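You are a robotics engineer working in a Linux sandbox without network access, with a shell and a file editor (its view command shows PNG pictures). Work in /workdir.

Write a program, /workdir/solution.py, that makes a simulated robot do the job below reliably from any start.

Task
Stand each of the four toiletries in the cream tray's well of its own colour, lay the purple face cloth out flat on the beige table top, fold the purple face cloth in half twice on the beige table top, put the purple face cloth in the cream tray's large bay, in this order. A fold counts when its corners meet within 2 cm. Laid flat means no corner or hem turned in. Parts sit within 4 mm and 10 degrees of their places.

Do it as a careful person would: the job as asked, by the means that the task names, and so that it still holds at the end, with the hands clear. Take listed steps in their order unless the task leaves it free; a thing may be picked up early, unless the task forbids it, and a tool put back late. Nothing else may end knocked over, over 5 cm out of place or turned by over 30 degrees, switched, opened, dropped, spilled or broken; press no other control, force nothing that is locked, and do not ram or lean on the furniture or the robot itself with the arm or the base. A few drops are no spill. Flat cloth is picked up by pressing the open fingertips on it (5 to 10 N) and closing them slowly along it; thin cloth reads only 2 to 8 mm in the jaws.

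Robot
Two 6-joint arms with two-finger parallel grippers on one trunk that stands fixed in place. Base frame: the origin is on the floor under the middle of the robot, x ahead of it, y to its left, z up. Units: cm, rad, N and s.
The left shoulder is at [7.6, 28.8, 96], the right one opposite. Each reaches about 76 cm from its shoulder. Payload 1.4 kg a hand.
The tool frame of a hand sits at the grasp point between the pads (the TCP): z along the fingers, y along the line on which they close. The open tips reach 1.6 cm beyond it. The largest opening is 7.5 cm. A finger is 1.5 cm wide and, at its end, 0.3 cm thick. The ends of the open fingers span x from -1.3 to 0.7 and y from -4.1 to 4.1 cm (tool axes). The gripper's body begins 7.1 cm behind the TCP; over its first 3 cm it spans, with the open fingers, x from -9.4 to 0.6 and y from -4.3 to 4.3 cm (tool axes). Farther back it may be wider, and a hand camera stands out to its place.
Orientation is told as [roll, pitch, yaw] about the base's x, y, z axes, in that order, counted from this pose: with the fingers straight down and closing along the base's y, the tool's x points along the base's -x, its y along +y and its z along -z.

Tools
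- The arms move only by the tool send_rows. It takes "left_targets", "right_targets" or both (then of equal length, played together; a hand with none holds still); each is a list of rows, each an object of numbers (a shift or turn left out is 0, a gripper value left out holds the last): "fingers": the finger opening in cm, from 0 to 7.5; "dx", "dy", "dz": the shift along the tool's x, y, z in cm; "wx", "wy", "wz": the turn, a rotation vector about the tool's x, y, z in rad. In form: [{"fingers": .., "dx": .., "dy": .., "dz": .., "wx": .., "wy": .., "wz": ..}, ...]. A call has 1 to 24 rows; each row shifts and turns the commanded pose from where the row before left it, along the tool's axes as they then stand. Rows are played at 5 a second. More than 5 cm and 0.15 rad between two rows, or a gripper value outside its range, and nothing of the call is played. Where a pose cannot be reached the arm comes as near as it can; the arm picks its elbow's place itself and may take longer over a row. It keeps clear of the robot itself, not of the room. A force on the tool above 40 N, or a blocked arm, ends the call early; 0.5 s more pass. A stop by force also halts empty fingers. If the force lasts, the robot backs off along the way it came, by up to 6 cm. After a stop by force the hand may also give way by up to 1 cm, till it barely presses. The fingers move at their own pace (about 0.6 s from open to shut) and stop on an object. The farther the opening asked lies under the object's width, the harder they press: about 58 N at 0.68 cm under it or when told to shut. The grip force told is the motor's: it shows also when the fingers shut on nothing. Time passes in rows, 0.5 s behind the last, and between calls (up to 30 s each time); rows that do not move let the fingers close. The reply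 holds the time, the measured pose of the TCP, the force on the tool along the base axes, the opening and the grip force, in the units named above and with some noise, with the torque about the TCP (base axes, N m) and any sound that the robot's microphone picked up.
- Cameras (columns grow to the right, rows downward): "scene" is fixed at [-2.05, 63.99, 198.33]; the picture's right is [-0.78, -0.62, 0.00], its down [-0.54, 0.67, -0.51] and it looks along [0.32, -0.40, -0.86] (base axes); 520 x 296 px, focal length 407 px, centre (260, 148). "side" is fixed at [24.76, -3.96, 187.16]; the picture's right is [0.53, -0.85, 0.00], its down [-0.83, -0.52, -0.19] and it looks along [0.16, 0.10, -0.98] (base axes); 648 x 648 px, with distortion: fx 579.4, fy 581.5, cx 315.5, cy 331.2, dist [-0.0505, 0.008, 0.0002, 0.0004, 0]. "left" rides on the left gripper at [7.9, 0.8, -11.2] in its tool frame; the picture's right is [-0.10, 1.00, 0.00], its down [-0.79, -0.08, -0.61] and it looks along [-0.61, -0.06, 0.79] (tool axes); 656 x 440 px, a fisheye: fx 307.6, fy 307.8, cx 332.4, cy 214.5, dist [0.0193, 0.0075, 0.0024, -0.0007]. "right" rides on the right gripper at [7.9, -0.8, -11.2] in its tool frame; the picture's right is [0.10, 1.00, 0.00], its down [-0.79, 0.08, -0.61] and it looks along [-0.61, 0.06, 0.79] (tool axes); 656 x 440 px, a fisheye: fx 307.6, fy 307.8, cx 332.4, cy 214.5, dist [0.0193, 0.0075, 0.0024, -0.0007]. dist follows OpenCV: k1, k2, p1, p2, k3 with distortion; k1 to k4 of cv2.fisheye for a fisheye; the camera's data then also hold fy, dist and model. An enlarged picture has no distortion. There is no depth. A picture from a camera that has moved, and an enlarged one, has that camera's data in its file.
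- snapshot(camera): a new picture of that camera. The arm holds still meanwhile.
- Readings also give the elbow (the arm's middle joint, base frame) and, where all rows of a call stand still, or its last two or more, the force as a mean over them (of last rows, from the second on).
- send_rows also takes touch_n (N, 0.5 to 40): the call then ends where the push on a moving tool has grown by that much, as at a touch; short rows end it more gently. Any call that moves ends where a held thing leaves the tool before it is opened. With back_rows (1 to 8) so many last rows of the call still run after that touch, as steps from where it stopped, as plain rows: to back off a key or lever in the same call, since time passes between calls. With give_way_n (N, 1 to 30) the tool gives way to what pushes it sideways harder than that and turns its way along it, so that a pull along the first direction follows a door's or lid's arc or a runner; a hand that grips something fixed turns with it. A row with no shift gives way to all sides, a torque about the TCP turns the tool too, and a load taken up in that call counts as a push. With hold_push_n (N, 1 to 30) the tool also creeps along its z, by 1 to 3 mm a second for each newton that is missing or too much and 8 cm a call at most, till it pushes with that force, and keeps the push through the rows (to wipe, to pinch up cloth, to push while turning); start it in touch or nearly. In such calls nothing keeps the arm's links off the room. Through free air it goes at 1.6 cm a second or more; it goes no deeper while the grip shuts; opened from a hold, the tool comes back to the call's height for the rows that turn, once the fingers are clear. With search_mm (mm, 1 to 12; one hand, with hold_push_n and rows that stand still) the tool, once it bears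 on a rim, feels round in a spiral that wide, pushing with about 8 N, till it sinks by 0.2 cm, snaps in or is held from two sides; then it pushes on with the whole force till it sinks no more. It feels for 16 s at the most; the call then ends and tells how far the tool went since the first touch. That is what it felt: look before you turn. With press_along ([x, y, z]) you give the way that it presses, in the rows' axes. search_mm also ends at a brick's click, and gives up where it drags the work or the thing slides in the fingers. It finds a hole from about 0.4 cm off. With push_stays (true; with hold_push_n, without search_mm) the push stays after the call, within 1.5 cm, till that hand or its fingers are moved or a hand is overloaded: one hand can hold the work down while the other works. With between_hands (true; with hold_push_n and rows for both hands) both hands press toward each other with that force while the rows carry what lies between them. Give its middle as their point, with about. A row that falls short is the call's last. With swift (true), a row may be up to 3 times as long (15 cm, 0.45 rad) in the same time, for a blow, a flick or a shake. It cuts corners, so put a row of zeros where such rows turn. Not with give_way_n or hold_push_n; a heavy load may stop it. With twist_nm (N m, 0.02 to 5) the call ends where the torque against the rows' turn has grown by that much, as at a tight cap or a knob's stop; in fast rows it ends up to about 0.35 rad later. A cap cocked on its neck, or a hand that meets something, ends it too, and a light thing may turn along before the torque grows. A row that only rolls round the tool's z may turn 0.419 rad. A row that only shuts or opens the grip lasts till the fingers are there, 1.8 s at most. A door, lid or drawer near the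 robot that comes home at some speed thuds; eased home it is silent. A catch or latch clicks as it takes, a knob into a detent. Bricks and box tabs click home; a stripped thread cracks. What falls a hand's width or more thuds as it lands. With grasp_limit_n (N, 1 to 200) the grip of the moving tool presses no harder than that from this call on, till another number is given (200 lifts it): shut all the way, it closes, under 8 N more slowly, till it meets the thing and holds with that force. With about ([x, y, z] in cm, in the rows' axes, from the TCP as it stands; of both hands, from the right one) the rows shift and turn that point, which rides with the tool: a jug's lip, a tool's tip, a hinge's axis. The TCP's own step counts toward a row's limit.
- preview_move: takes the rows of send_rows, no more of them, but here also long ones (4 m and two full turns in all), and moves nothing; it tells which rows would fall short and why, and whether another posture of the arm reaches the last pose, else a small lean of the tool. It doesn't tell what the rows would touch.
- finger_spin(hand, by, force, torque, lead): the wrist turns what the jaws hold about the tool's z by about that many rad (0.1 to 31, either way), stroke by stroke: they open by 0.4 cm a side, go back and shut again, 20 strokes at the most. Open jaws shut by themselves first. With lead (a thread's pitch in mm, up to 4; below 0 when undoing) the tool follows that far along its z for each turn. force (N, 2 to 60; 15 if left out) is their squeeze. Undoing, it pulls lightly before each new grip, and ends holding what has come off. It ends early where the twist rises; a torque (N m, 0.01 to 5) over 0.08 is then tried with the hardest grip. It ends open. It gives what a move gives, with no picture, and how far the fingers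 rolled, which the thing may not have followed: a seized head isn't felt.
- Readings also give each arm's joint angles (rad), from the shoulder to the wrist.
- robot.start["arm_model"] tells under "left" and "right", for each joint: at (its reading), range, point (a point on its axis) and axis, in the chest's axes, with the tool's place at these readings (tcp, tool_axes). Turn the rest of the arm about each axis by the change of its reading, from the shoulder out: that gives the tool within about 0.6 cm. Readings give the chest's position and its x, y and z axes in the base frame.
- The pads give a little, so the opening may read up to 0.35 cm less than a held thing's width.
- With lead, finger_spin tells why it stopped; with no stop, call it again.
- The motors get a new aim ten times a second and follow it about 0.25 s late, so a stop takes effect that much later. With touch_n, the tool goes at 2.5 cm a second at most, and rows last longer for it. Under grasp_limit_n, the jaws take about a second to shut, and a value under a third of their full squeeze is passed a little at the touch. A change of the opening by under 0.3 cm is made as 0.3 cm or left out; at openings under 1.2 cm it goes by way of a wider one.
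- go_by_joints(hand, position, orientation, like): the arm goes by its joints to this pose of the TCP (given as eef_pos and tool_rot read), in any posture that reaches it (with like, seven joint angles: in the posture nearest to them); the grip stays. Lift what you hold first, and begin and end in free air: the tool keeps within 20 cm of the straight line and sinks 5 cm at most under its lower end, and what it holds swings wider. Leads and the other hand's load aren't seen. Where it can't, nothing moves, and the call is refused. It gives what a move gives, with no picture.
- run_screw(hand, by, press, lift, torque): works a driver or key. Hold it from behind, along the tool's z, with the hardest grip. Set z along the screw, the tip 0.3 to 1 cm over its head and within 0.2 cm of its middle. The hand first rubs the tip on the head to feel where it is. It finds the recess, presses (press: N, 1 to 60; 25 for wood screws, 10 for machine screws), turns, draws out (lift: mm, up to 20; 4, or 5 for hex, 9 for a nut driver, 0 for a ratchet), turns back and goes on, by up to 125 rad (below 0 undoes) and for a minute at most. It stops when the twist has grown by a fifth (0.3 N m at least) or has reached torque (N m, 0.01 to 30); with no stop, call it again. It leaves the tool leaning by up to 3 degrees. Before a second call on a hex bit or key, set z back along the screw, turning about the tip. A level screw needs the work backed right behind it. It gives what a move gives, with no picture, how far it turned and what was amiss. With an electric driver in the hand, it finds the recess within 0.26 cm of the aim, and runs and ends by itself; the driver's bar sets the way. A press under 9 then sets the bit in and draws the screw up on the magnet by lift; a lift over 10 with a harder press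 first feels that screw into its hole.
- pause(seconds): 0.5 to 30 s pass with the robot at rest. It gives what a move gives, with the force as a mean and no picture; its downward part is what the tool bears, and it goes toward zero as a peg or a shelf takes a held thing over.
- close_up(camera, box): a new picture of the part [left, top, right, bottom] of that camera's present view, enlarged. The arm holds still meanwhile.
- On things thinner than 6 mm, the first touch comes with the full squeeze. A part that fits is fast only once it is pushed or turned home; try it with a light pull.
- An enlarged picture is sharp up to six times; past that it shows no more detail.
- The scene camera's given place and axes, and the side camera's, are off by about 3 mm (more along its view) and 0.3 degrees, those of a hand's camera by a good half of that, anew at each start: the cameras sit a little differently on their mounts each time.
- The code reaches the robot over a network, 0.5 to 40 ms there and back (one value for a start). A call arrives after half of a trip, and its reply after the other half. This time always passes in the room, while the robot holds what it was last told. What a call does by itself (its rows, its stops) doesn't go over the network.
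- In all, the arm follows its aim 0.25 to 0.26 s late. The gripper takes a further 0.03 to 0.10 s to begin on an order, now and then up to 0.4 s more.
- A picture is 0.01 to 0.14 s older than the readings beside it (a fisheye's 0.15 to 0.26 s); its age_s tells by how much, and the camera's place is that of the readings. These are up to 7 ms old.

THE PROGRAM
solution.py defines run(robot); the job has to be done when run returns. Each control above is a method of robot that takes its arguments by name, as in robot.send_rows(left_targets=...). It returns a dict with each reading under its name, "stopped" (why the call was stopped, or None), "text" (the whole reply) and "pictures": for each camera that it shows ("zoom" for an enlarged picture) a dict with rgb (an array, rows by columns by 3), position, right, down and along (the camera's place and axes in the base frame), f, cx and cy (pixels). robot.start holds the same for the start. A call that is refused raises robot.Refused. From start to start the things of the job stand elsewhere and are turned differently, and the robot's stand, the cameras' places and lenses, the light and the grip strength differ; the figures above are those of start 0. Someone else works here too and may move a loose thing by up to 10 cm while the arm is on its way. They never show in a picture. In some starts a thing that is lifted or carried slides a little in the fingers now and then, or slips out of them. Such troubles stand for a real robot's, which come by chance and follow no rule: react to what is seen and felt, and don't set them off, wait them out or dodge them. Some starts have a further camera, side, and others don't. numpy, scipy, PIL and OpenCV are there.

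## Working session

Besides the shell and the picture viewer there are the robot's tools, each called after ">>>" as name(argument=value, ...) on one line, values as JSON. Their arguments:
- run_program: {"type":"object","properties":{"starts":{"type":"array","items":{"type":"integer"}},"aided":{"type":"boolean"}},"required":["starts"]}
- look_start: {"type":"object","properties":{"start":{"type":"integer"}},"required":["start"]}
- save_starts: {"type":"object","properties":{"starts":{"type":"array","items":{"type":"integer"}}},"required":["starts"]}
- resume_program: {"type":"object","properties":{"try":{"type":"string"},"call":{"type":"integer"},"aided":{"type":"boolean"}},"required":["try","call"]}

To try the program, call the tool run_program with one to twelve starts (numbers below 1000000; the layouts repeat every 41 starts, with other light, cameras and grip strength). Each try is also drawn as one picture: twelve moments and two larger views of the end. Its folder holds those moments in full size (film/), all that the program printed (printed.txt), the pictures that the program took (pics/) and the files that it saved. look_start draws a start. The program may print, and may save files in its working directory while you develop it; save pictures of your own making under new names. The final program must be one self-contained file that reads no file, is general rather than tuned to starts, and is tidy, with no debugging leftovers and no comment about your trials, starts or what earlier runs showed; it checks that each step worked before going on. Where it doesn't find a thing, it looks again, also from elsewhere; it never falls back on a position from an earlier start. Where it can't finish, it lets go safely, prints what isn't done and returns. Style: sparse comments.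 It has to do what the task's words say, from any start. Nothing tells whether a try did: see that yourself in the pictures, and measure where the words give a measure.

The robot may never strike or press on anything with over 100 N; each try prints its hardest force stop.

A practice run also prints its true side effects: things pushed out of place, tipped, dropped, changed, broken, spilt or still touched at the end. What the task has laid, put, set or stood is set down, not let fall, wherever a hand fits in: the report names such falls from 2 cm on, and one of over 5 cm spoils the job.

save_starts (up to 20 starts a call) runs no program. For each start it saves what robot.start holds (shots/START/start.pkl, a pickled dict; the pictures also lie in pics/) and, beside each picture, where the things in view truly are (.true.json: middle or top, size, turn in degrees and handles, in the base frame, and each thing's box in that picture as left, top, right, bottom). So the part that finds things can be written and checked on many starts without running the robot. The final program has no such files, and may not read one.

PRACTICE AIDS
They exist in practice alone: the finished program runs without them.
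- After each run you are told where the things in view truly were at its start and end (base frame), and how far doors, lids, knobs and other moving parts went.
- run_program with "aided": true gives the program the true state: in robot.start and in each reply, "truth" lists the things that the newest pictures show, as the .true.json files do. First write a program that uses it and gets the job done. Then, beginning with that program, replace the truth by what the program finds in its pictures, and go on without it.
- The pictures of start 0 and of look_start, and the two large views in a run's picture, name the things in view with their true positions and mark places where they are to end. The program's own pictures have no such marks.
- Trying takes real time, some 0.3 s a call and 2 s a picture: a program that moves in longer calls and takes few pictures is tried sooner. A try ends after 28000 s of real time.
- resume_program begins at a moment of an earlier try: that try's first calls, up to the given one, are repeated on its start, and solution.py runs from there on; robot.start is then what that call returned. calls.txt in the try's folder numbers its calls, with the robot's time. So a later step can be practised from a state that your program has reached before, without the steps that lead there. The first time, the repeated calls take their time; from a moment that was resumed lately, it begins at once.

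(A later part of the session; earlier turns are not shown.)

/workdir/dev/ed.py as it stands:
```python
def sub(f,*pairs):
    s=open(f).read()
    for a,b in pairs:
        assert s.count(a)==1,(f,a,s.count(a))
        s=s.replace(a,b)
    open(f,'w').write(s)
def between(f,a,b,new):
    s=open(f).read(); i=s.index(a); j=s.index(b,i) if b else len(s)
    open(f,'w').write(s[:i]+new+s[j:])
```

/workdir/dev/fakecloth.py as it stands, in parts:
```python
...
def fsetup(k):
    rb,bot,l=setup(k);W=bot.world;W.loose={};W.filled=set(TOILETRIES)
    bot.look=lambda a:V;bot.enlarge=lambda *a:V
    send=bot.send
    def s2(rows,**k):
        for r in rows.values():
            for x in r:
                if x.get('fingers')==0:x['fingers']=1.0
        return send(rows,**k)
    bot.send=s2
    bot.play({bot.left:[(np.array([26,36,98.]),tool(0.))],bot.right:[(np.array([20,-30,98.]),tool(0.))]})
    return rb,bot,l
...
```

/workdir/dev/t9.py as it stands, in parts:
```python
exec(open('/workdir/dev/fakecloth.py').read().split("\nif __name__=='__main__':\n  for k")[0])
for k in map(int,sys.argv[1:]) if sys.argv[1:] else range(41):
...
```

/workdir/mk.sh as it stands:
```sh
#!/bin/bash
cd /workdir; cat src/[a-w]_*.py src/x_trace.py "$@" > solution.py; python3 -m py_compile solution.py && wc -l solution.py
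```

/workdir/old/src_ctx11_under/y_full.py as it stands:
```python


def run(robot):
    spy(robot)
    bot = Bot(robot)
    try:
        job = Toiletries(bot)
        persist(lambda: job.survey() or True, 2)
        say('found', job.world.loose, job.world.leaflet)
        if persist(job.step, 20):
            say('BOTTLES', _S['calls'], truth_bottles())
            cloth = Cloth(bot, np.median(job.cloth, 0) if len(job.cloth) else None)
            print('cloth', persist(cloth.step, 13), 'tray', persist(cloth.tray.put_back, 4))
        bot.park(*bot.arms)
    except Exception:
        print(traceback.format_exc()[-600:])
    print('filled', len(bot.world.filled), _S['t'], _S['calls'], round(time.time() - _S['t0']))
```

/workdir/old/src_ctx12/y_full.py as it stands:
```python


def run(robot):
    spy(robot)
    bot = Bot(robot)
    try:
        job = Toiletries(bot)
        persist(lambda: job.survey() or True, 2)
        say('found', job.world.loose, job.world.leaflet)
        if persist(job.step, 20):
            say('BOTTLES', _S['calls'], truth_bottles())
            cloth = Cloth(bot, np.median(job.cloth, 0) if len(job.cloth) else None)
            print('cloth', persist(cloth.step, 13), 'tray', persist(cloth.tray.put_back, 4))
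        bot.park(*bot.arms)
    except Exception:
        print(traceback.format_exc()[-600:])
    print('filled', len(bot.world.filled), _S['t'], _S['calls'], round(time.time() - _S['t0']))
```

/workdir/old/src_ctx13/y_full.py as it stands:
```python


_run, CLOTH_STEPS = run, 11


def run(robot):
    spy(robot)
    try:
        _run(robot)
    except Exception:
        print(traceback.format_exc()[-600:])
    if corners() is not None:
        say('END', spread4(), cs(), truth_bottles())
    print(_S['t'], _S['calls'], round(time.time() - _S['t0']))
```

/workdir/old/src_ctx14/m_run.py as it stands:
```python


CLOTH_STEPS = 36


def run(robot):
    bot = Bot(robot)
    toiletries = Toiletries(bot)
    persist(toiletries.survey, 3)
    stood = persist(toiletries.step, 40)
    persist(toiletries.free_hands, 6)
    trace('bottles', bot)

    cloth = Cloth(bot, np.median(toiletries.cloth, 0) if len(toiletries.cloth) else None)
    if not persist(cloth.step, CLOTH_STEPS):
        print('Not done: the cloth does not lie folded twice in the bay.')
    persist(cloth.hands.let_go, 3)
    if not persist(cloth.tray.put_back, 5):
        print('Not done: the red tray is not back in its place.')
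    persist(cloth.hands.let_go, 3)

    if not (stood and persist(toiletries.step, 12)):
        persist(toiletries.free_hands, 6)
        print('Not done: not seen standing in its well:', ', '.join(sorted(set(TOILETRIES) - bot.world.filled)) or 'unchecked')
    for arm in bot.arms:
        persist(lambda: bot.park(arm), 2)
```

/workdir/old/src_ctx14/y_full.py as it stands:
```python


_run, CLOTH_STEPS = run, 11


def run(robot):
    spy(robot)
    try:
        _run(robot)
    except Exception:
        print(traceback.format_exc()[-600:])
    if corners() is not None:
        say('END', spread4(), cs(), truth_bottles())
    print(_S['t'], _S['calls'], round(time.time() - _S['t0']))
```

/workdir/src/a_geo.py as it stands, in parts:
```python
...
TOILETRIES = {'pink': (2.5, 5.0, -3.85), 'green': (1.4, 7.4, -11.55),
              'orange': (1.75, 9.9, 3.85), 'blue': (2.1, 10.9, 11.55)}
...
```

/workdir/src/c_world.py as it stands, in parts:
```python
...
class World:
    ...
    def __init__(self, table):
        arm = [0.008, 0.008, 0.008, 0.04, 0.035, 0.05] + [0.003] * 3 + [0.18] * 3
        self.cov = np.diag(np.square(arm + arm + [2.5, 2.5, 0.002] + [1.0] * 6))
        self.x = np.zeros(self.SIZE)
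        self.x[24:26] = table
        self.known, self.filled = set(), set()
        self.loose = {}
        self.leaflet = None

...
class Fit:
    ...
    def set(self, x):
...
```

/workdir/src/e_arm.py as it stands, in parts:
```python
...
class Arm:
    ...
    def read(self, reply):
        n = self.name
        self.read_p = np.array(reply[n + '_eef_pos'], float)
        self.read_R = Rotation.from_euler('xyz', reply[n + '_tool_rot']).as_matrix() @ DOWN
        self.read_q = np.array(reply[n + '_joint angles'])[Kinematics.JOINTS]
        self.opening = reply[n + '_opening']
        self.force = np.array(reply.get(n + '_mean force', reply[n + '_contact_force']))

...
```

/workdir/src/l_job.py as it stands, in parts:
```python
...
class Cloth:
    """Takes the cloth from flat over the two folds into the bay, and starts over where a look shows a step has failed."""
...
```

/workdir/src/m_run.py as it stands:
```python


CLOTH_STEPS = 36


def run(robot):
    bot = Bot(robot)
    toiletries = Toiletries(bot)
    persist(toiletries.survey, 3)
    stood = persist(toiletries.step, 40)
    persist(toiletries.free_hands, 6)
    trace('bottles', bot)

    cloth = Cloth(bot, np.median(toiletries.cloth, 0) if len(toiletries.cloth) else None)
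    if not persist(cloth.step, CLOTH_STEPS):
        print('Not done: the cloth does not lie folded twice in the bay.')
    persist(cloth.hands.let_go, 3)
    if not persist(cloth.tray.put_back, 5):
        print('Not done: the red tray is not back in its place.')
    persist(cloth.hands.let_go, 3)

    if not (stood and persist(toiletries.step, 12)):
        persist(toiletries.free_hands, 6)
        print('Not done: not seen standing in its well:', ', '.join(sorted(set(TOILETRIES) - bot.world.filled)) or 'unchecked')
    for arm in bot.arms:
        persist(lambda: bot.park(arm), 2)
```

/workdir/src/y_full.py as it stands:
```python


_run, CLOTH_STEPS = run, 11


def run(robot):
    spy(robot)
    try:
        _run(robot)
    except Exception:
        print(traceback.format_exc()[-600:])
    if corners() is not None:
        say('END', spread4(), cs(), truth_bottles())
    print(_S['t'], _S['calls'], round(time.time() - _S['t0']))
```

```bash
cd /workdir && cat src/g_toiletries.py
```

```text
def grip_length(colour):
    return max(TOILETRIES[colour][1] - 3.0, 3.7)


def holds(colour, standing):
    """The ways to hold a toiletry: the fingers' angles to its axis, and its foot in tool axes."""
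    if standing:
        leans, grip, deep = rad(np.arange(0, 56, 5)), grip_length(colour), 0.0
    else:
        r, h, _ = TOILETRIES[colour]
        leans, grip = (a.ravel() for a in np.meshgrid(rad(np.r_[-140:-34:5, 35:141:5]), [grip_length(colour) - 0.6, 0.45 * h, 1.8]))
        deep = max(2.3 - r, 0)
    return leans, np.c_[grip * np.sin(leans), 0 * leans, grip * np.cos(leans) + deep]


class Toiletries:
    """Finds the four toiletries and stands them in their wells."""

    def __init__(self, bot):
        self.bot, self.world = bot, bot.world
        self.cloth = np.zeros((0, 2))
        self.lost_at, self.failures = {}, collections.Counter()

    def missing(self):
        held = {arm.held[0] for arm in self.bot.arms if arm.held}
        return set(TOILETRIES) - set(self.world.toiletries()) - held

    def note(self, view, may_lie=False):
        world = self.world
        for colour in sorted(self.missing() | {c for c, (_, axis) in world.loose.items() if upright(axis)}):
            found = (sighting if may_lie and colour not in world.loose else find_toiletry)(view, colour, world)
            if found is not None:
                world.loose[colour] = found
        v, u = np.nonzero(grown(view.colour('purple'), -4)[::4, ::4])
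        xy = view.on_plane(np.c_[u, v] * 4.0, TABLE_Z + 1)
        self.cloth = np.r_[self.cloth, xy[(world.on_table(xy) > 0) & (norm(xy - view.origin[:2]) < 45)][::5]]

    def survey(self):
        bot, world, left, right = self.bot, self.world, self.bot.left, self.bot.right
        bot.move(right, right.pose[0] + [-5, 0, 1])
        bot.play({left: [(np.array([26, 26, 98.0]), tool(0.0)), (np.array([21, 45, 98.0]), tool(0.0))],
                  right: [(np.array([19, -33, 98.0]), tool(0.0)), (np.array([20, -22, 98.0]), tool(0.4))]}, rest=2)
        views = [bot.look(arm) for arm in bot.arms]
        for turned, ahead in ((0.0, 13), (-0.8, 14), (0.8, 16)):
            targets = {arm: world.pose(name)[:2] if name in world.known else before_it
                       for arm, name, before_it in ((left, 'kit', [42, 45]), (right, 'red', [34, -12]))}
            views += bot.watch(targets, turned, ahead)
        world.leaflet = find_leaflet(views + bot.room_views[:1], world.pose('table'))
        for view in views:
            self.note(view)

    def hunt(self):
        """Looks over the table from place after place till everything is found."""
        for turned in (0.0, 0.7, -0.7):
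            views = self.bot.scan([self.lost_at[c] for c in sorted(self.missing()) if c in self.lost_at], turned)
            while self.missing() or 'kit' not in self.world.known:
                view = next(views, None)
                if view is None:
                    break
                self.note(view, may_lie=True)
        if self.missing() or 'kit' not in self.world.known:
            raise Hopeless('not found: ' + (', '.join(f'the {c} toiletry' for c in sorted(self.missing())) or 'the cream tray'))

    def stances(self, arm, colour, goal, leans, feet, spare, stretch=0.0):
        """For each way of holding the toiletry, the cost and the best pose of the hand when the toiletry is at `goal`."""
        foot, axis = goal
        if upright(axis):
            frame, spins = turn(arm.heading(foot) * UP), rad(np.arange(-135, 136, 15))
        else:
            frame, spins = turn(bearing(axis) * UP) @ turn([0, math.acos(axis[2]), 0]), np.array([0, np.pi])
        R = frame @ tool(*np.meshgrid(spins, leans))
        p, opening = foot - apply(R, feet[:, None]), min(2 * TOILETRIES[colour][0] + spare, 7.5)
        gap = arm.room(p, R, opening, [colour], 0.95 - stretch)
        for up, elbow in ((3, 0.88), (7, 0.72)):
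            if (gap > 0.15).any():
                gap[gap > 0.15] = np.minimum(gap[gap > 0.15], arm.room(p[gap > 0.15] + up * UP, R[gap > 0.15], opening, [colour], elbow - stretch))
        slant = np.arccos(np.clip(-R[..., 2, 2], -1, 1))
        cost = 1.5 / (np.clip(gap, 0.15, 2.0) + 0.3) + 0.3 * np.abs(wrap(facing(R) - arm.heading(foot)))
        cost = np.where((gap > 0.15) & (slant < 1.0), cost + 0.7 * np.abs(slant - 0.2) + 6 * np.maximum(slant - 0.55, 0), np.inf)
        best = np.arange(len(leans)), cost.argmin(1)
        return cost[best], p[best], R[best]

    def plans(self, colour, at, goals):
        """(cost, goal, the hand's pose at the pick, arm) for carrying the toiletry from `at` to these goals."""
        leans, feet = holds(colour, upright(at[1]))
        plans = []
        for arm in [arm for arm in self.bot.arms if norm(at[0][:2] - arm.kin.base) < 72]:
            cost, p, R = self.stances(arm, colour, at, leans, feet, 2.4)
            k = np.nonzero(np.isfinite(cost))[0]
            for goal in [goal for goal in goals if len(k) and norm(goal[0][:2] - arm.kin.base) < 72]:
                total = cost[k] + self.stances(arm, colour, goal, leans[k], feet[k], 1.2)[0]
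                plans.append((total.min() + 0.7 * self.failures[colour, arm.name], goal, (p[k[total.argmin()]], R[k[total.argmin()]]), arm))
        return [plan for plan in plans if np.isfinite(plan[0])]

    def bare_places(self, colour, near=(34, 6)):
        """Places between the arms with nothing about them, the best first."""
        world = self.world
        xy = np.stack(np.mgrid[29:53:3.0, -18:32:3.0], -1).reshape(-1, 2)
        room = np.minimum(world.clearance(lifted(xy, 75.0), [colour]), world.on_table(xy))
        room = np.minimum(room, box_distance(within(world.pose('kit'), xy), KIT_HALF))
        if len(self.cloth):
            room = np.minimum(room, norm(xy[:, None] - self.cloth).min(1))
        cost, places = np.where(room > 4, norm(xy - near) / 10 - np.minimum(room, 10), np.inf), []
        while len(places) < 4 and np.isfinite(cost.min()):
            places.append(xy[cost.argmin()])
            cost[norm(xy - places[-1]) < 5] = np.inf
        return places

    def options(self, colour):
        """Plans into the well, else to a place from which it can be reached, else to lay the toiletry more handily."""
        at, seat = self.world.loose[colour], (self.world.seat(colour), UP)
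        r, h, _ = TOILETRIES[colour]
        found = self.plans(colour, at, [seat]) if upright(at[1]) else []
        if any(plan[0] < 3.5 for plan in found):
            return found
        spots = [xy for xy in self.bare_places(colour) if not upright(at[1]) or norm(xy - at[0][:2]) > 7]
        for cost, goal, *rest in self.plans(colour, at, [(lifted(xy, TABLE_Z), UP) for xy in spots]):
            onward = min((plan[0] for plan in self.plans(colour, goal, [seat])), default=20)
            found.append((cost + onward + 0.4, goal, *rest))
        if not found and not upright(at[1]):
            goals = [(lifted(xy - a * h / 2, TABLE_Z + r), lifted(a, 0)) for xy in spots[:2] for a in circle(12)]
            found = [(cost + 8 + 3 * goal[1][:2] @ unit(goal[0][:2] - arm.kin.base), goal, grasp, arm)
                     for cost, goal, grasp, arm in self.plans(colour, at, goals)]
        return found

    def choose(self):
        """The next toiletry and its plan; the short ones go first, so that the tall ones are not in their way."""
        options = []
        for rank, colour in enumerate(TOILETRIES):
            if colour in self.world.loose and not any(option[0] < 3.0 + 0.3 * rank for option in options):
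                options += [(cost + 0.3 * rank, colour, *rest) for cost, *rest in self.options(colour)]
        if not options:
            self.world.loose.clear()
            raise Trouble('no toiletry can be reached')
        return min(options, key=lambda option: option[0])[1:]

    def lose(self, colour, xy):
        self.world.loose.pop(colour, None)
        self.world.filled.discard(colour)
        self.lost_at[colour] = xy[:2]

    def pick(self, arm, colour, grasp):
        bot, world = self.bot, self.world
        (r, h, _), (foot, axis), (p, R) = TOILETRIES[colour], world.loose[colour], grasp
        wide = min(2 * r + 2.4, 7.5)
        bot.go({arm: (lifted(p, foot[2] + (h + 3.5 if upright(axis) else r + 4.5)), R)}, fingers=wide, rest=2)
        view = bot.look(arm)
        seen = find_toiletry(view, colour, world, foot, 14, not upright(axis)) or sighting(view, colour, world, foot, 20)
        if seen is None:
            self.lose(colour, foot)
            raise Trouble(f'the {colour} one is not where it was')
        world.loose[colour] = seen
        if norm((seen[0] - foot)[:2]) > 1.5 or seen[1] @ axis < 0.97:
            raise Trouble(f'the {colour} one has moved')
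        swing = turn(np.cross(axis, seen[1]) * UP)
        p, R = seen[0] + swing @ (p - foot), swing @ R
        if not bot.play({arm: [(lifted(p, arm.pose[0][2] - 0.7), R), (p, R)]}, step=2.0, rest=1):
            raise Trouble(f'met something at the {colour} one')
        if norm(arm.pose[0] - p) > 0.2:
            bot.settle(arm, p, R, 0.2)
        bot.grip([arm], 2 * r * CAP_SHARE - 0.9, rest=3)
        if abs(arm.opening - 2 * r + 0.1) > 0.45:
            bot.grip([arm], 7.5 if arm.opening > 2 * r else wide, rest=2)
            self.lose(colour, foot)
            raise Trouble(f'the fingers did not close on the {colour} one')
        arm.hold(colour, seen[0] + ((arm.pose[0] - seen[0] - seen[1] * grip_length(colour)) @ R[:, 1]) * R[:, 1], seen[1])
        del world.loose[colour]

    def measure(self, arm, view):
        """Finds how the toiletry sits in the fingers; it may have slid or swung in them."""
        colour, foot, axis = arm.load()
        p, R = arm.pose
        fits = []
        for slid, swung in itertools.product((0, 0.7, 1.4, 2.1, -0.7), (0, -0.12, 0.12, -0.3, 0.3)):
            swing = turn(swung * R[:, 1])
            fit = fit_toiletry(view, colour, p + swing @ (foot - p) - slid * UP, swing @ axis, [0.3, 0.3, 0.3], 0.05, (FLANK, BASE, SHOULDER))
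            fits.append((fit[2].sum() - 0.15 * norm(fit[0] - foot), *fit))
            if fits[0][3][[BASE, SHOULDER]].min() > 0.7 and fits[0][3][FLANK] > 0.3:
                break
        score, foot, axis, shares = max(fits, key=lambda f: f[0])
        trace('load', self.bot, arm, view, foot, axis, shares)
        if score > 1.0:
            arm.hold(colour, foot, axis)

    def stance(self, arm, goal):
        """The best axes for the hand that brings its load to `goal`, or None."""
        colour, foot, axis = arm.held
        for stretch in (0.0, 0.2):
            cost, _, R = self.stances(arm, colour, goal, np.array([math.atan2(-axis[0], -axis[2])]), foot[None], 1.2, stretch)
            if np.isfinite(cost[0]):
                return R[0]
        return None

    @staticmethod
    def bringing(arm, foot, axis, R):
        """The tool pose nearest to the axes R at which the load has this foot and axis."""
        now = R @ arm.held[2]
        R = turn(unit(np.cross(now, axis)) * math.acos(min(now @ axis, 1.0))) @ R
        return foot - R @ arm.held[1], R

    def gate(self, arm, colour, R):
        """A pose near the well from which the camera sees its ring clear of the toiletry's foot."""
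        r, seat = TOILETRIES[colour][0], self.world.seat(colour)
        sight = unit(R @ (arm.held[1] - CAMERA))
        across_sight = unit(np.cross(np.cross(sight, UP), sight))
        for up in (4.5, 6.5, 9, 12):
            shift = max(0.8 - (2 * r + 0.5) * sight[2] - (up - 1.75) * norm(sight[:2]), 0)
            pose = self.bringing(arm, seat + up * UP + shift * across_sight, UP, R)
            if arm.room(*pose, arm.opening, elbow=0.72, flying=True) > 0.7:
                return pose
        return self.bringing(arm, seat + 5.5 * UP, UP, R)

    def lower(self, arm, foot, axis, R):
        """Sets the load down; tells whether it got all the way."""
        self.bot.move(arm, *self.bringing(arm, foot + 0.5 * UP, axis, R), step=1.0, press=True)
        self.bot.move(arm, *self.bringing(arm, foot - 0.5 * UP, axis, R), step=0.5, rest=1, press=True)
        return arm.load()[1][2] < foot[2] + 0.7

    def feel_for_well(self, arm, seat):
        down = arm.read_R.T @ -UP
        self.bot.send({arm: [{}] * 3}, hold_push_n=7, search_mm=6, press_along=down.tolist())
        arm.aim = None
        return arm.load()[1][2] < seat[2] + 0.7

    def let_go(self, arm):
        colour, foot, axis = arm.load()
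        r, h, _ = TOILETRIES[colour]
        self.bot.move(arm, arm.pose[0] - 0.1 * UP)
        self.bot.grip([arm], 2 * r + 1.2, rest=2)
        arm.held = None
        self.bot.rise({arm: foot[2] + (h + 3.5 if upright(axis) else r + 4.5)}, step=2.5, rest=2)
        return self.bot.look(arm)

    def line_up(self, arm, colour, R):
        """Brings the load just over its ring; False if the tray has moved."""
        bot, world = self.bot, self.world
        bot.go({arm: self.bringing(arm, world.seat(colour) + 3.6 * UP, UP, R)}, rest=0)
        for _ in range(3):
            goal = lifted(world.seat(colour), RING_Z + 0.7)
            bot.settle(arm, *self.bringing(arm, goal, UP, R), 0.07)
            bot.look(arm)
            if norm((world.seat(colour) - goal)[:2]) > 1.2:
                return False
            if norm((arm.load()[1] - world.seat(colour))[:2]) < 0.1:
                break
        return True

    def insert(self, arm):
        bot, world, colour = self.bot, self.world, arm.held[0]
        for attempt in range(5):
            seat = world.seat(colour)
            R = self.stance(arm, (seat, UP))
            if R is None:
                break
            bot.make_way(arm, seat)
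            bot.go({arm: self.gate(arm, colour, R)}, rest=2)
            view = bot.look(arm)
            self.measure(arm, view)
            if 'kit' not in view.confirms and attempt % 2 == 0:
                bot.watch({arm: world.pose('kit')[:2]})
                continue
            if norm(world.seat(colour) - seat) > 2 or not (self.line_up(arm, colour, R) or attempt == 4):
                continue
            if self.lower(arm, world.seat(colour), UP, R) or self.feel_for_well(arm, world.seat(colour)):
                world.filled.add(colour)
                if not is_seated(self.let_go(arm), colour, world):
                    self.check_wells([colour])
                return
            bot.rise({arm: arm.pose[0][2] + 2})
        raise Trouble(f'the {colour} one does not go into its well')

    def set_down(self, arm, goal):
        (foot, axis), colour = goal, arm.held[0]
        R = self.stance(arm, goal)
        if R is None:
            raise Trouble(f'the {colour} one cannot be set down there')
        self.bot.make_way(arm, foot)
        self.bot.go({arm: self.bringing(arm, foot + 3 * UP, axis, R)}, rest=2)
        self.measure(arm, self.bot.look(arm))
        self.lower(arm, foot, axis, R)
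        self.world.loose[colour] = goal
        view = self.let_go(arm)
        seen = find_toiletry(view, colour, self.world, foot, 5, not upright(axis)) or sighting(view, colour, self.world, foot, 20)
        self.world.loose[colour] = seen or goal

    def put_aside(self, arm):
        """Sets the load down on a bare place, upright if the hold allows it; failing that, where it is."""
        colour, _, axis = arm.load()
        r, h, _ = TOILETRIES[colour]
        spots = self.bare_places(colour)
        goals = [(lifted(xy, TABLE_Z), UP) for xy in spots]
        goals += [(lifted(xy - a * h / 2, TABLE_Z + r), lifted(a, 0)) for xy in spots for a in circle(12)]
        goal = next((goal for goal in goals if self.stance(arm, goal) is not None), None)
        self.failures[colour, 'aside'] += 1
        if goal is not None and self.failures[colour, 'aside'] % 3:
            return self.set_down(arm, goal)
        hull = cylinder(*arm.load(), 0)
        drop = hull[:, 2].min() - self.world.ground(hull.mean(0))
        self.bot.move(arm, arm.pose[0] - (drop + 0.3) * UP, step=1.0, rest=1, touch_n=12)
        self.lose(colour, arm.pose[0])
        self.let_go(arm)

    def free_hands(self):
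        for arm in self.bot.arms:
            if arm.held and arm.holds():
                self.put_aside(arm)
            elif arm.held:
                self.lose(arm.held[0], arm.pose[0])
                arm.held = None

    def check_wells(self, colours):
        """Looks at the wells from up to three sides, and takes a toiletry that none shows seated for lost."""
        for turned in (0.0, 0.9, -0.9):
            if colours:
                view, = self.bot.watch({self.bot.left: np.mean([self.world.seat(c)[:2] for c in colours], 0)}, turned, 15)
                colours = [c for c in colours if not is_seated(view, c, self.world)]
        for colour in colours:
            self.lose(colour, self.world.seat(colour))
        return not colours

    def step(self):
        """Does the next thing; True once all four stand in their wells."""
        self.free_hands()
        if len(self.world.filled) == len(TOILETRIES):
            return self.check_wells(sorted(TOILETRIES))
        self.hunt()
        colour, goal, grasp, arm = self.choose()
        trace('carry', self.bot, colour, arm.name, goal[0], goal[1], np.degrees(np.arccos(-grasp[1][2, 2])))
        to_well = norm(goal[0] - self.world.seat(colour)) < 1
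        self.failures[colour, arm.name] += 1
        self.bot.make_way(arm, grasp[0], goal[0])
        self.pick(arm, colour, grasp)
        if to_well:
            self.insert(arm)
        else:
            self.set_down(arm, goal)
        self.failures[colour, arm.name] -= 1
        return False
```

```bash
cd /workdir && export OMP_NUM_THREADS=1 && python3 - <<'E'
exec(open('dev/ed.py').read())
sub('src/c_world.py',("        self.known, self.filled = set(), set()\n","        self.known, self.filled = set(), set()\n        self.berth = 0.0\n"))
sub('src/m_run.py',("    cloth = Cloth(bot,","    bot.world.berth = 0.5\n    cloth = Cloth(bot,"),
("    if not (stood and","    bot.world.berth = 0.0\n    if not (stood and"))
sub('dev/fakecloth.py',("W.filled=set(TOILETRIES)","W.filled=set(TOILETRIES);W.berth=0.5"))
E
cd dev; (timeout 550 python3 fakecloth.py $(seq 0 20) > ../view/fa.txt 2>&1 &); timeout 550 python3 fakecloth.py $(seq 21 40) > ../view/fb.txt 2>&1; sleep 20; cat ../view/fa.txt ../view/fb.txt | cut -c1-220
```

```text
0 [43.5 -7.5] -3.4 slide[ 0. -7.] 0.2 draw spread spread F1(4,4 x44 s1) F2(r0+1) stow(l9 in-90 body-74 R30 c1.8) DONE slide[0. 7.] 187 12s
1 [43.5 11. ] -5.3 slide[  0. -13.] 1.1 draw spread spread F1(0,9 x46 s1) F2(l9+1) stow(l0 in0 body-13 R29 c0.9) DONE slide[ 0. 13.] 204 12s
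2 [44.5 -2.5] -6.6 slide[  0. -12.] -0.0 draw spread spread F1(0,0 x46 s1) F2(r0+1) stow(l0 in0 body106 R29 c0.7) DONE slide[ 0. 12.] 199 10s
3 [43.5  8.5] -2.0 slide[ 0. -8.] 0.9 spread spread spread F1(0,4 x46 s1) F2(l15+1) stow(l0 in0 body0 R29 c1.0) DONE slide[0. 8.] 217 10s
4 [44.5  0. ] -1.9 slide[ 0. -8.] 1.3 draw spread spread F1(0,0 x46 s1) F2(r0+1) stow(l0 in0 body101 R29 c0.9) DONE slide[0. 8.] 196 11s
5 [43.5 -4. ] -5.0 slide[ 0. -7.] -1.7 draw spread spread F1(0,0 x44 s0) F2(l0-1) stow(l10 in0 body100 R29 c1.0) DONE slide[0. 7.] 208 12s
6 [44.5  0. ] 1.3 1.3 draw spread spread F1(0,0 x46 s0) F2(l0-1) stow(l0 in0 body11 R29 c0.9) DONE 171 8s
7 [46.5  2.5] -6.2 slide[  0. -12.] -0.0 spread spread spread F1(0,0 x46 s0) F2(l0-1) stow(l0 in0 body102 R30 c0.6) DONE slide[ 0. 12.] 219 11s
8 [44.5  1. ] -1.0 slide[  0. -10.] 1.4 draw spread spread F1(0,0 x46 s0) F2(l0-1) stow(l0 in0 body9 R29 c1.0) DONE slide[ 0. 10.] 196 10s
9 [42.5 13. ] -6.6 slide[  0. -12.] 0.6 spread spread spread F1(0,15 x46 s1) F2(l4+1) stow(l0 in0 body4 R31 c1.3) DONE slide[ 0. 12.] 222 11s
10 [42.5 -0.5] 1.0 1.0 spread spread spread F1(0,0 x46 s1) F2(r0+1) stow(l0 in0 body9 R29 c0.9) DONE 181 9s
11 [44.5  2.5] 1.2 1.2 draw spread spread F1(0,0 x46 s0) F2(l0-1) stow(l0 in0 body96 R30 c0.7) DONE 181 10s
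12 [42.5 12.5] 0.9 0.9 draw spread spread F1(0,10 x46 s0) F2(l0-1) stow(l0 in0 body99 R29 c0.7) DONE 182 11s
13 [44.5 -7.5] 0.4 slide[ 0. -2.] 1.1 draw spread spread F1(0,0 x46 s1) F2(r0+1) stow(l0 in0 body15 R29 c0.9) DONE slide[0. 2.] 190 10s
14 [ 42.5 -10. ] -4.4 slide[  0. -13.] 0.8 draw spread spread F1(4,0 x46 s1) F2(r0+1) stow(l0 in0 body-9 R29 c0.9) DONE slide[ 0. 13.] 191 10s
15 [42.5  3.5] -1.7 slide[  0. -12.] 1.0 spread spread spread F1(0,0 x46 s0) F2(l0-1) stow(l0 in0 body12 R29 c0.9) DONE slide[ 0. 12.] 212 11s
16 [43.5 11. ] -2.3 slide[  0. -10.] 1.1 draw spread spread F1(0,9 x46 s1) F2(l9+1) stow(l0 in0 body1 R29 c1.0) DONE slide[ 0. 10.] 208 12s
17 [42.5  8.5] -2.4 slide[ 0. -8.] 0.0 spread spread spread F1(0,4 x46 s1) F2(l15+1) stow(l0 in0 body-9 R29 c1.0) DONE slide[0. 8.] 218 11s
18 [44.5  0.5] 0.7 slide[ 0. -4.] 1.2 draw spread spread F1(0,0 x46 s0) F2(l0-1) stow(l0 in0 body99 R29 c0.6) DONE slide[0. 4.] 197 8s
19 [42.5  5.5] 0.5 slide[  0. -10.] 1.2 spread spread spread F1(0,0 x46 s1) F2(r0+1) stow(l0 in-90 body12 R9 c2.3) DONE slide[ 0. 10.] 218 10s
20 [44.5  1.5] 0.5 slide[  0. -12.] 1.4 spread spread spread F1(0,0 x46 s0) F2(l0-1) stow(l0 in0 body3 R30 c0.9) DONE slide[ 0. 12.] 203 9s
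21 [42.5 13. ] -5.0 slide[ 0. -8.] 0.6 draw spread spread F1(0,15 x46 s0) F2(l0-1) stow(l0 in0 body21 R29 c1.0) DONE slide[0. 8.] 209 11s
22 [44.5  4.5] -3.7 slide[  0. -11.] 1.2 spread spread spread F1(0,0 x46 s0) F2(l0-1) stow(l0 in0 body78 R30 c0.7) DONE slide[ 0. 11.] 206 11s
23 [43.5  6. ] -0.1 slide[  0. -10.] 1.3 spread spread spread F1(0,0 x46 s1) F2(r0+1) stow(l0 in-90 body10 R29 c1.2) DONE slide[ 0. 10.] 214 11s
24 [42.5 12.5] -0.7 -0.7 draw spread spread F1(0,10 x46 s0) F2(l0-1) stow(l0 in0 body89 R29 c0.7) DONE 184 11s
25 [44.5 -4. ] -1.4 slide[ 0. -6.] 1.2 draw spread spread F1(0,0 x46 s1) F2(r0+1) stow(l9 in-90 body-77 R31 c1.5) DONE slide[0. 6.] 179 10s
26 [44.5 -6. ] -3.1 slide[ 0. -9.] 1.1 draw spread spread F1(4,4 x46 s1) F2(r0+1) stow(l4 in-90 body-82 R30 c1.5) DONE slide[0. 9.] 189 10s
27 [42.5 12.5] -0.9 slide[ 0. -8.] -0.1 spread spread spread F1(0,10 x46 s0) F2(l0-1) stow(l0 in0 body85 R29 c0.8) DONE slide[0. 8.] 212 10s
28 [44.5 -8. ] 1.1 1.1 draw spread spread F1(0,0 x46 s1) F2(r0+1) stow(l0 in0 body10 R30 c0.9) DONE 166 9s
29 [42.5 13.5] 0.5 0.5 spread spread spread F1(0,15 x46 s1) F2(l4+1) stow(l0 in0 body10 R9 c2.0) DONE 196 11s
30 [43.5 -3. ] -4.9 slide[  0. -10.] -0.1 spread spread spread F1(0,0 x46 s0) F2(l0-1) stow(l9 in0 body71 R29 c1.0) DONE slide[ 0. 10.] 222 10s
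31 [44.5  8.5] 1.0 1.0 spread spread spread F1(0,4 x46 s0) F2(l0-1) stow(l0 in0 body86 R29 c0.7) DONE 183 10s
32 [44.5  1. ] 0.5 slide[ 0. -7.] 1.4 spread spread spread F1(0,0 x46 s0) F2(l0-1) stow(l0 in0 body79 R29 c0.7) DONE slide[0. 7.] 201 10s
33 [44.5  5.5] 1.0 1.0 spread spread spread F1(0,0 x46 s0) F2(l0-1) stow(l0 in0 body163 R9 c1.9) DONE 189 11s
34 [42.5 13.5] 0.5 0.5 draw spread spread F1(0,15 x46 s1) F2(l4+1) stow(l0 in0 body-11 R20 c1.5) DONE 183 10s
35 [44.5  5. ] 1.3 1.3 draw spread spread F1(0,0 x46 s0) F2(l0-1) stow(l0 in0 body-2 R30 c1.3) DONE 172 9s
36 [44.5 -6. ] 1.1 1.1 draw spread spread F1(0,0 x46 s1) F2(r0+1) stow(l0 in0 body10 R30 c0.9) DONE 165 9s
37 [42.5  1. ] 0.3 slide[ 0. -5.] 1.0 spread spread spread F1(0,0 x46 s1) F2(r0+1) stow(l0 in-90 body-5 R29 c1.3) DONE slide[0. 5.] 207 10s
38 [44.5  0.5] -1.9 slide[ 0. -8.] 1.3 draw spread spread F1(0,0 x46 s0) F2(l0-1) stow(l0 in0 body91 R29 c0.7) DONE slide[0. 8.] 204 10s
39 [44.5  5.5] 0.4 slide[ 0. -8.] 1.3 draw spread spread F1(0,0 x46 s0) F2(l0-1) stow(l0 in0 body65 R29 c0.8) DONE slide[0. 8.] 199 10s
40 [42.5 -8.5] -5.5 slide[ 0. -8.] -1.3 draw spread spread F1(4,0 x46 s0) F2(r15-1) stow(l20 in0 body-12 R29 c1.6) DONE slide[0. 8.] 200 8s
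```

```bash
cd /workdir && sed -i 's/_run, CLOTH_STEPS = run, 11/_run, CLOTH_STEPS = run, 12/' src/y_full.py && ./mk.sh src/y_full.py
```

```text
2680 solution.py
```

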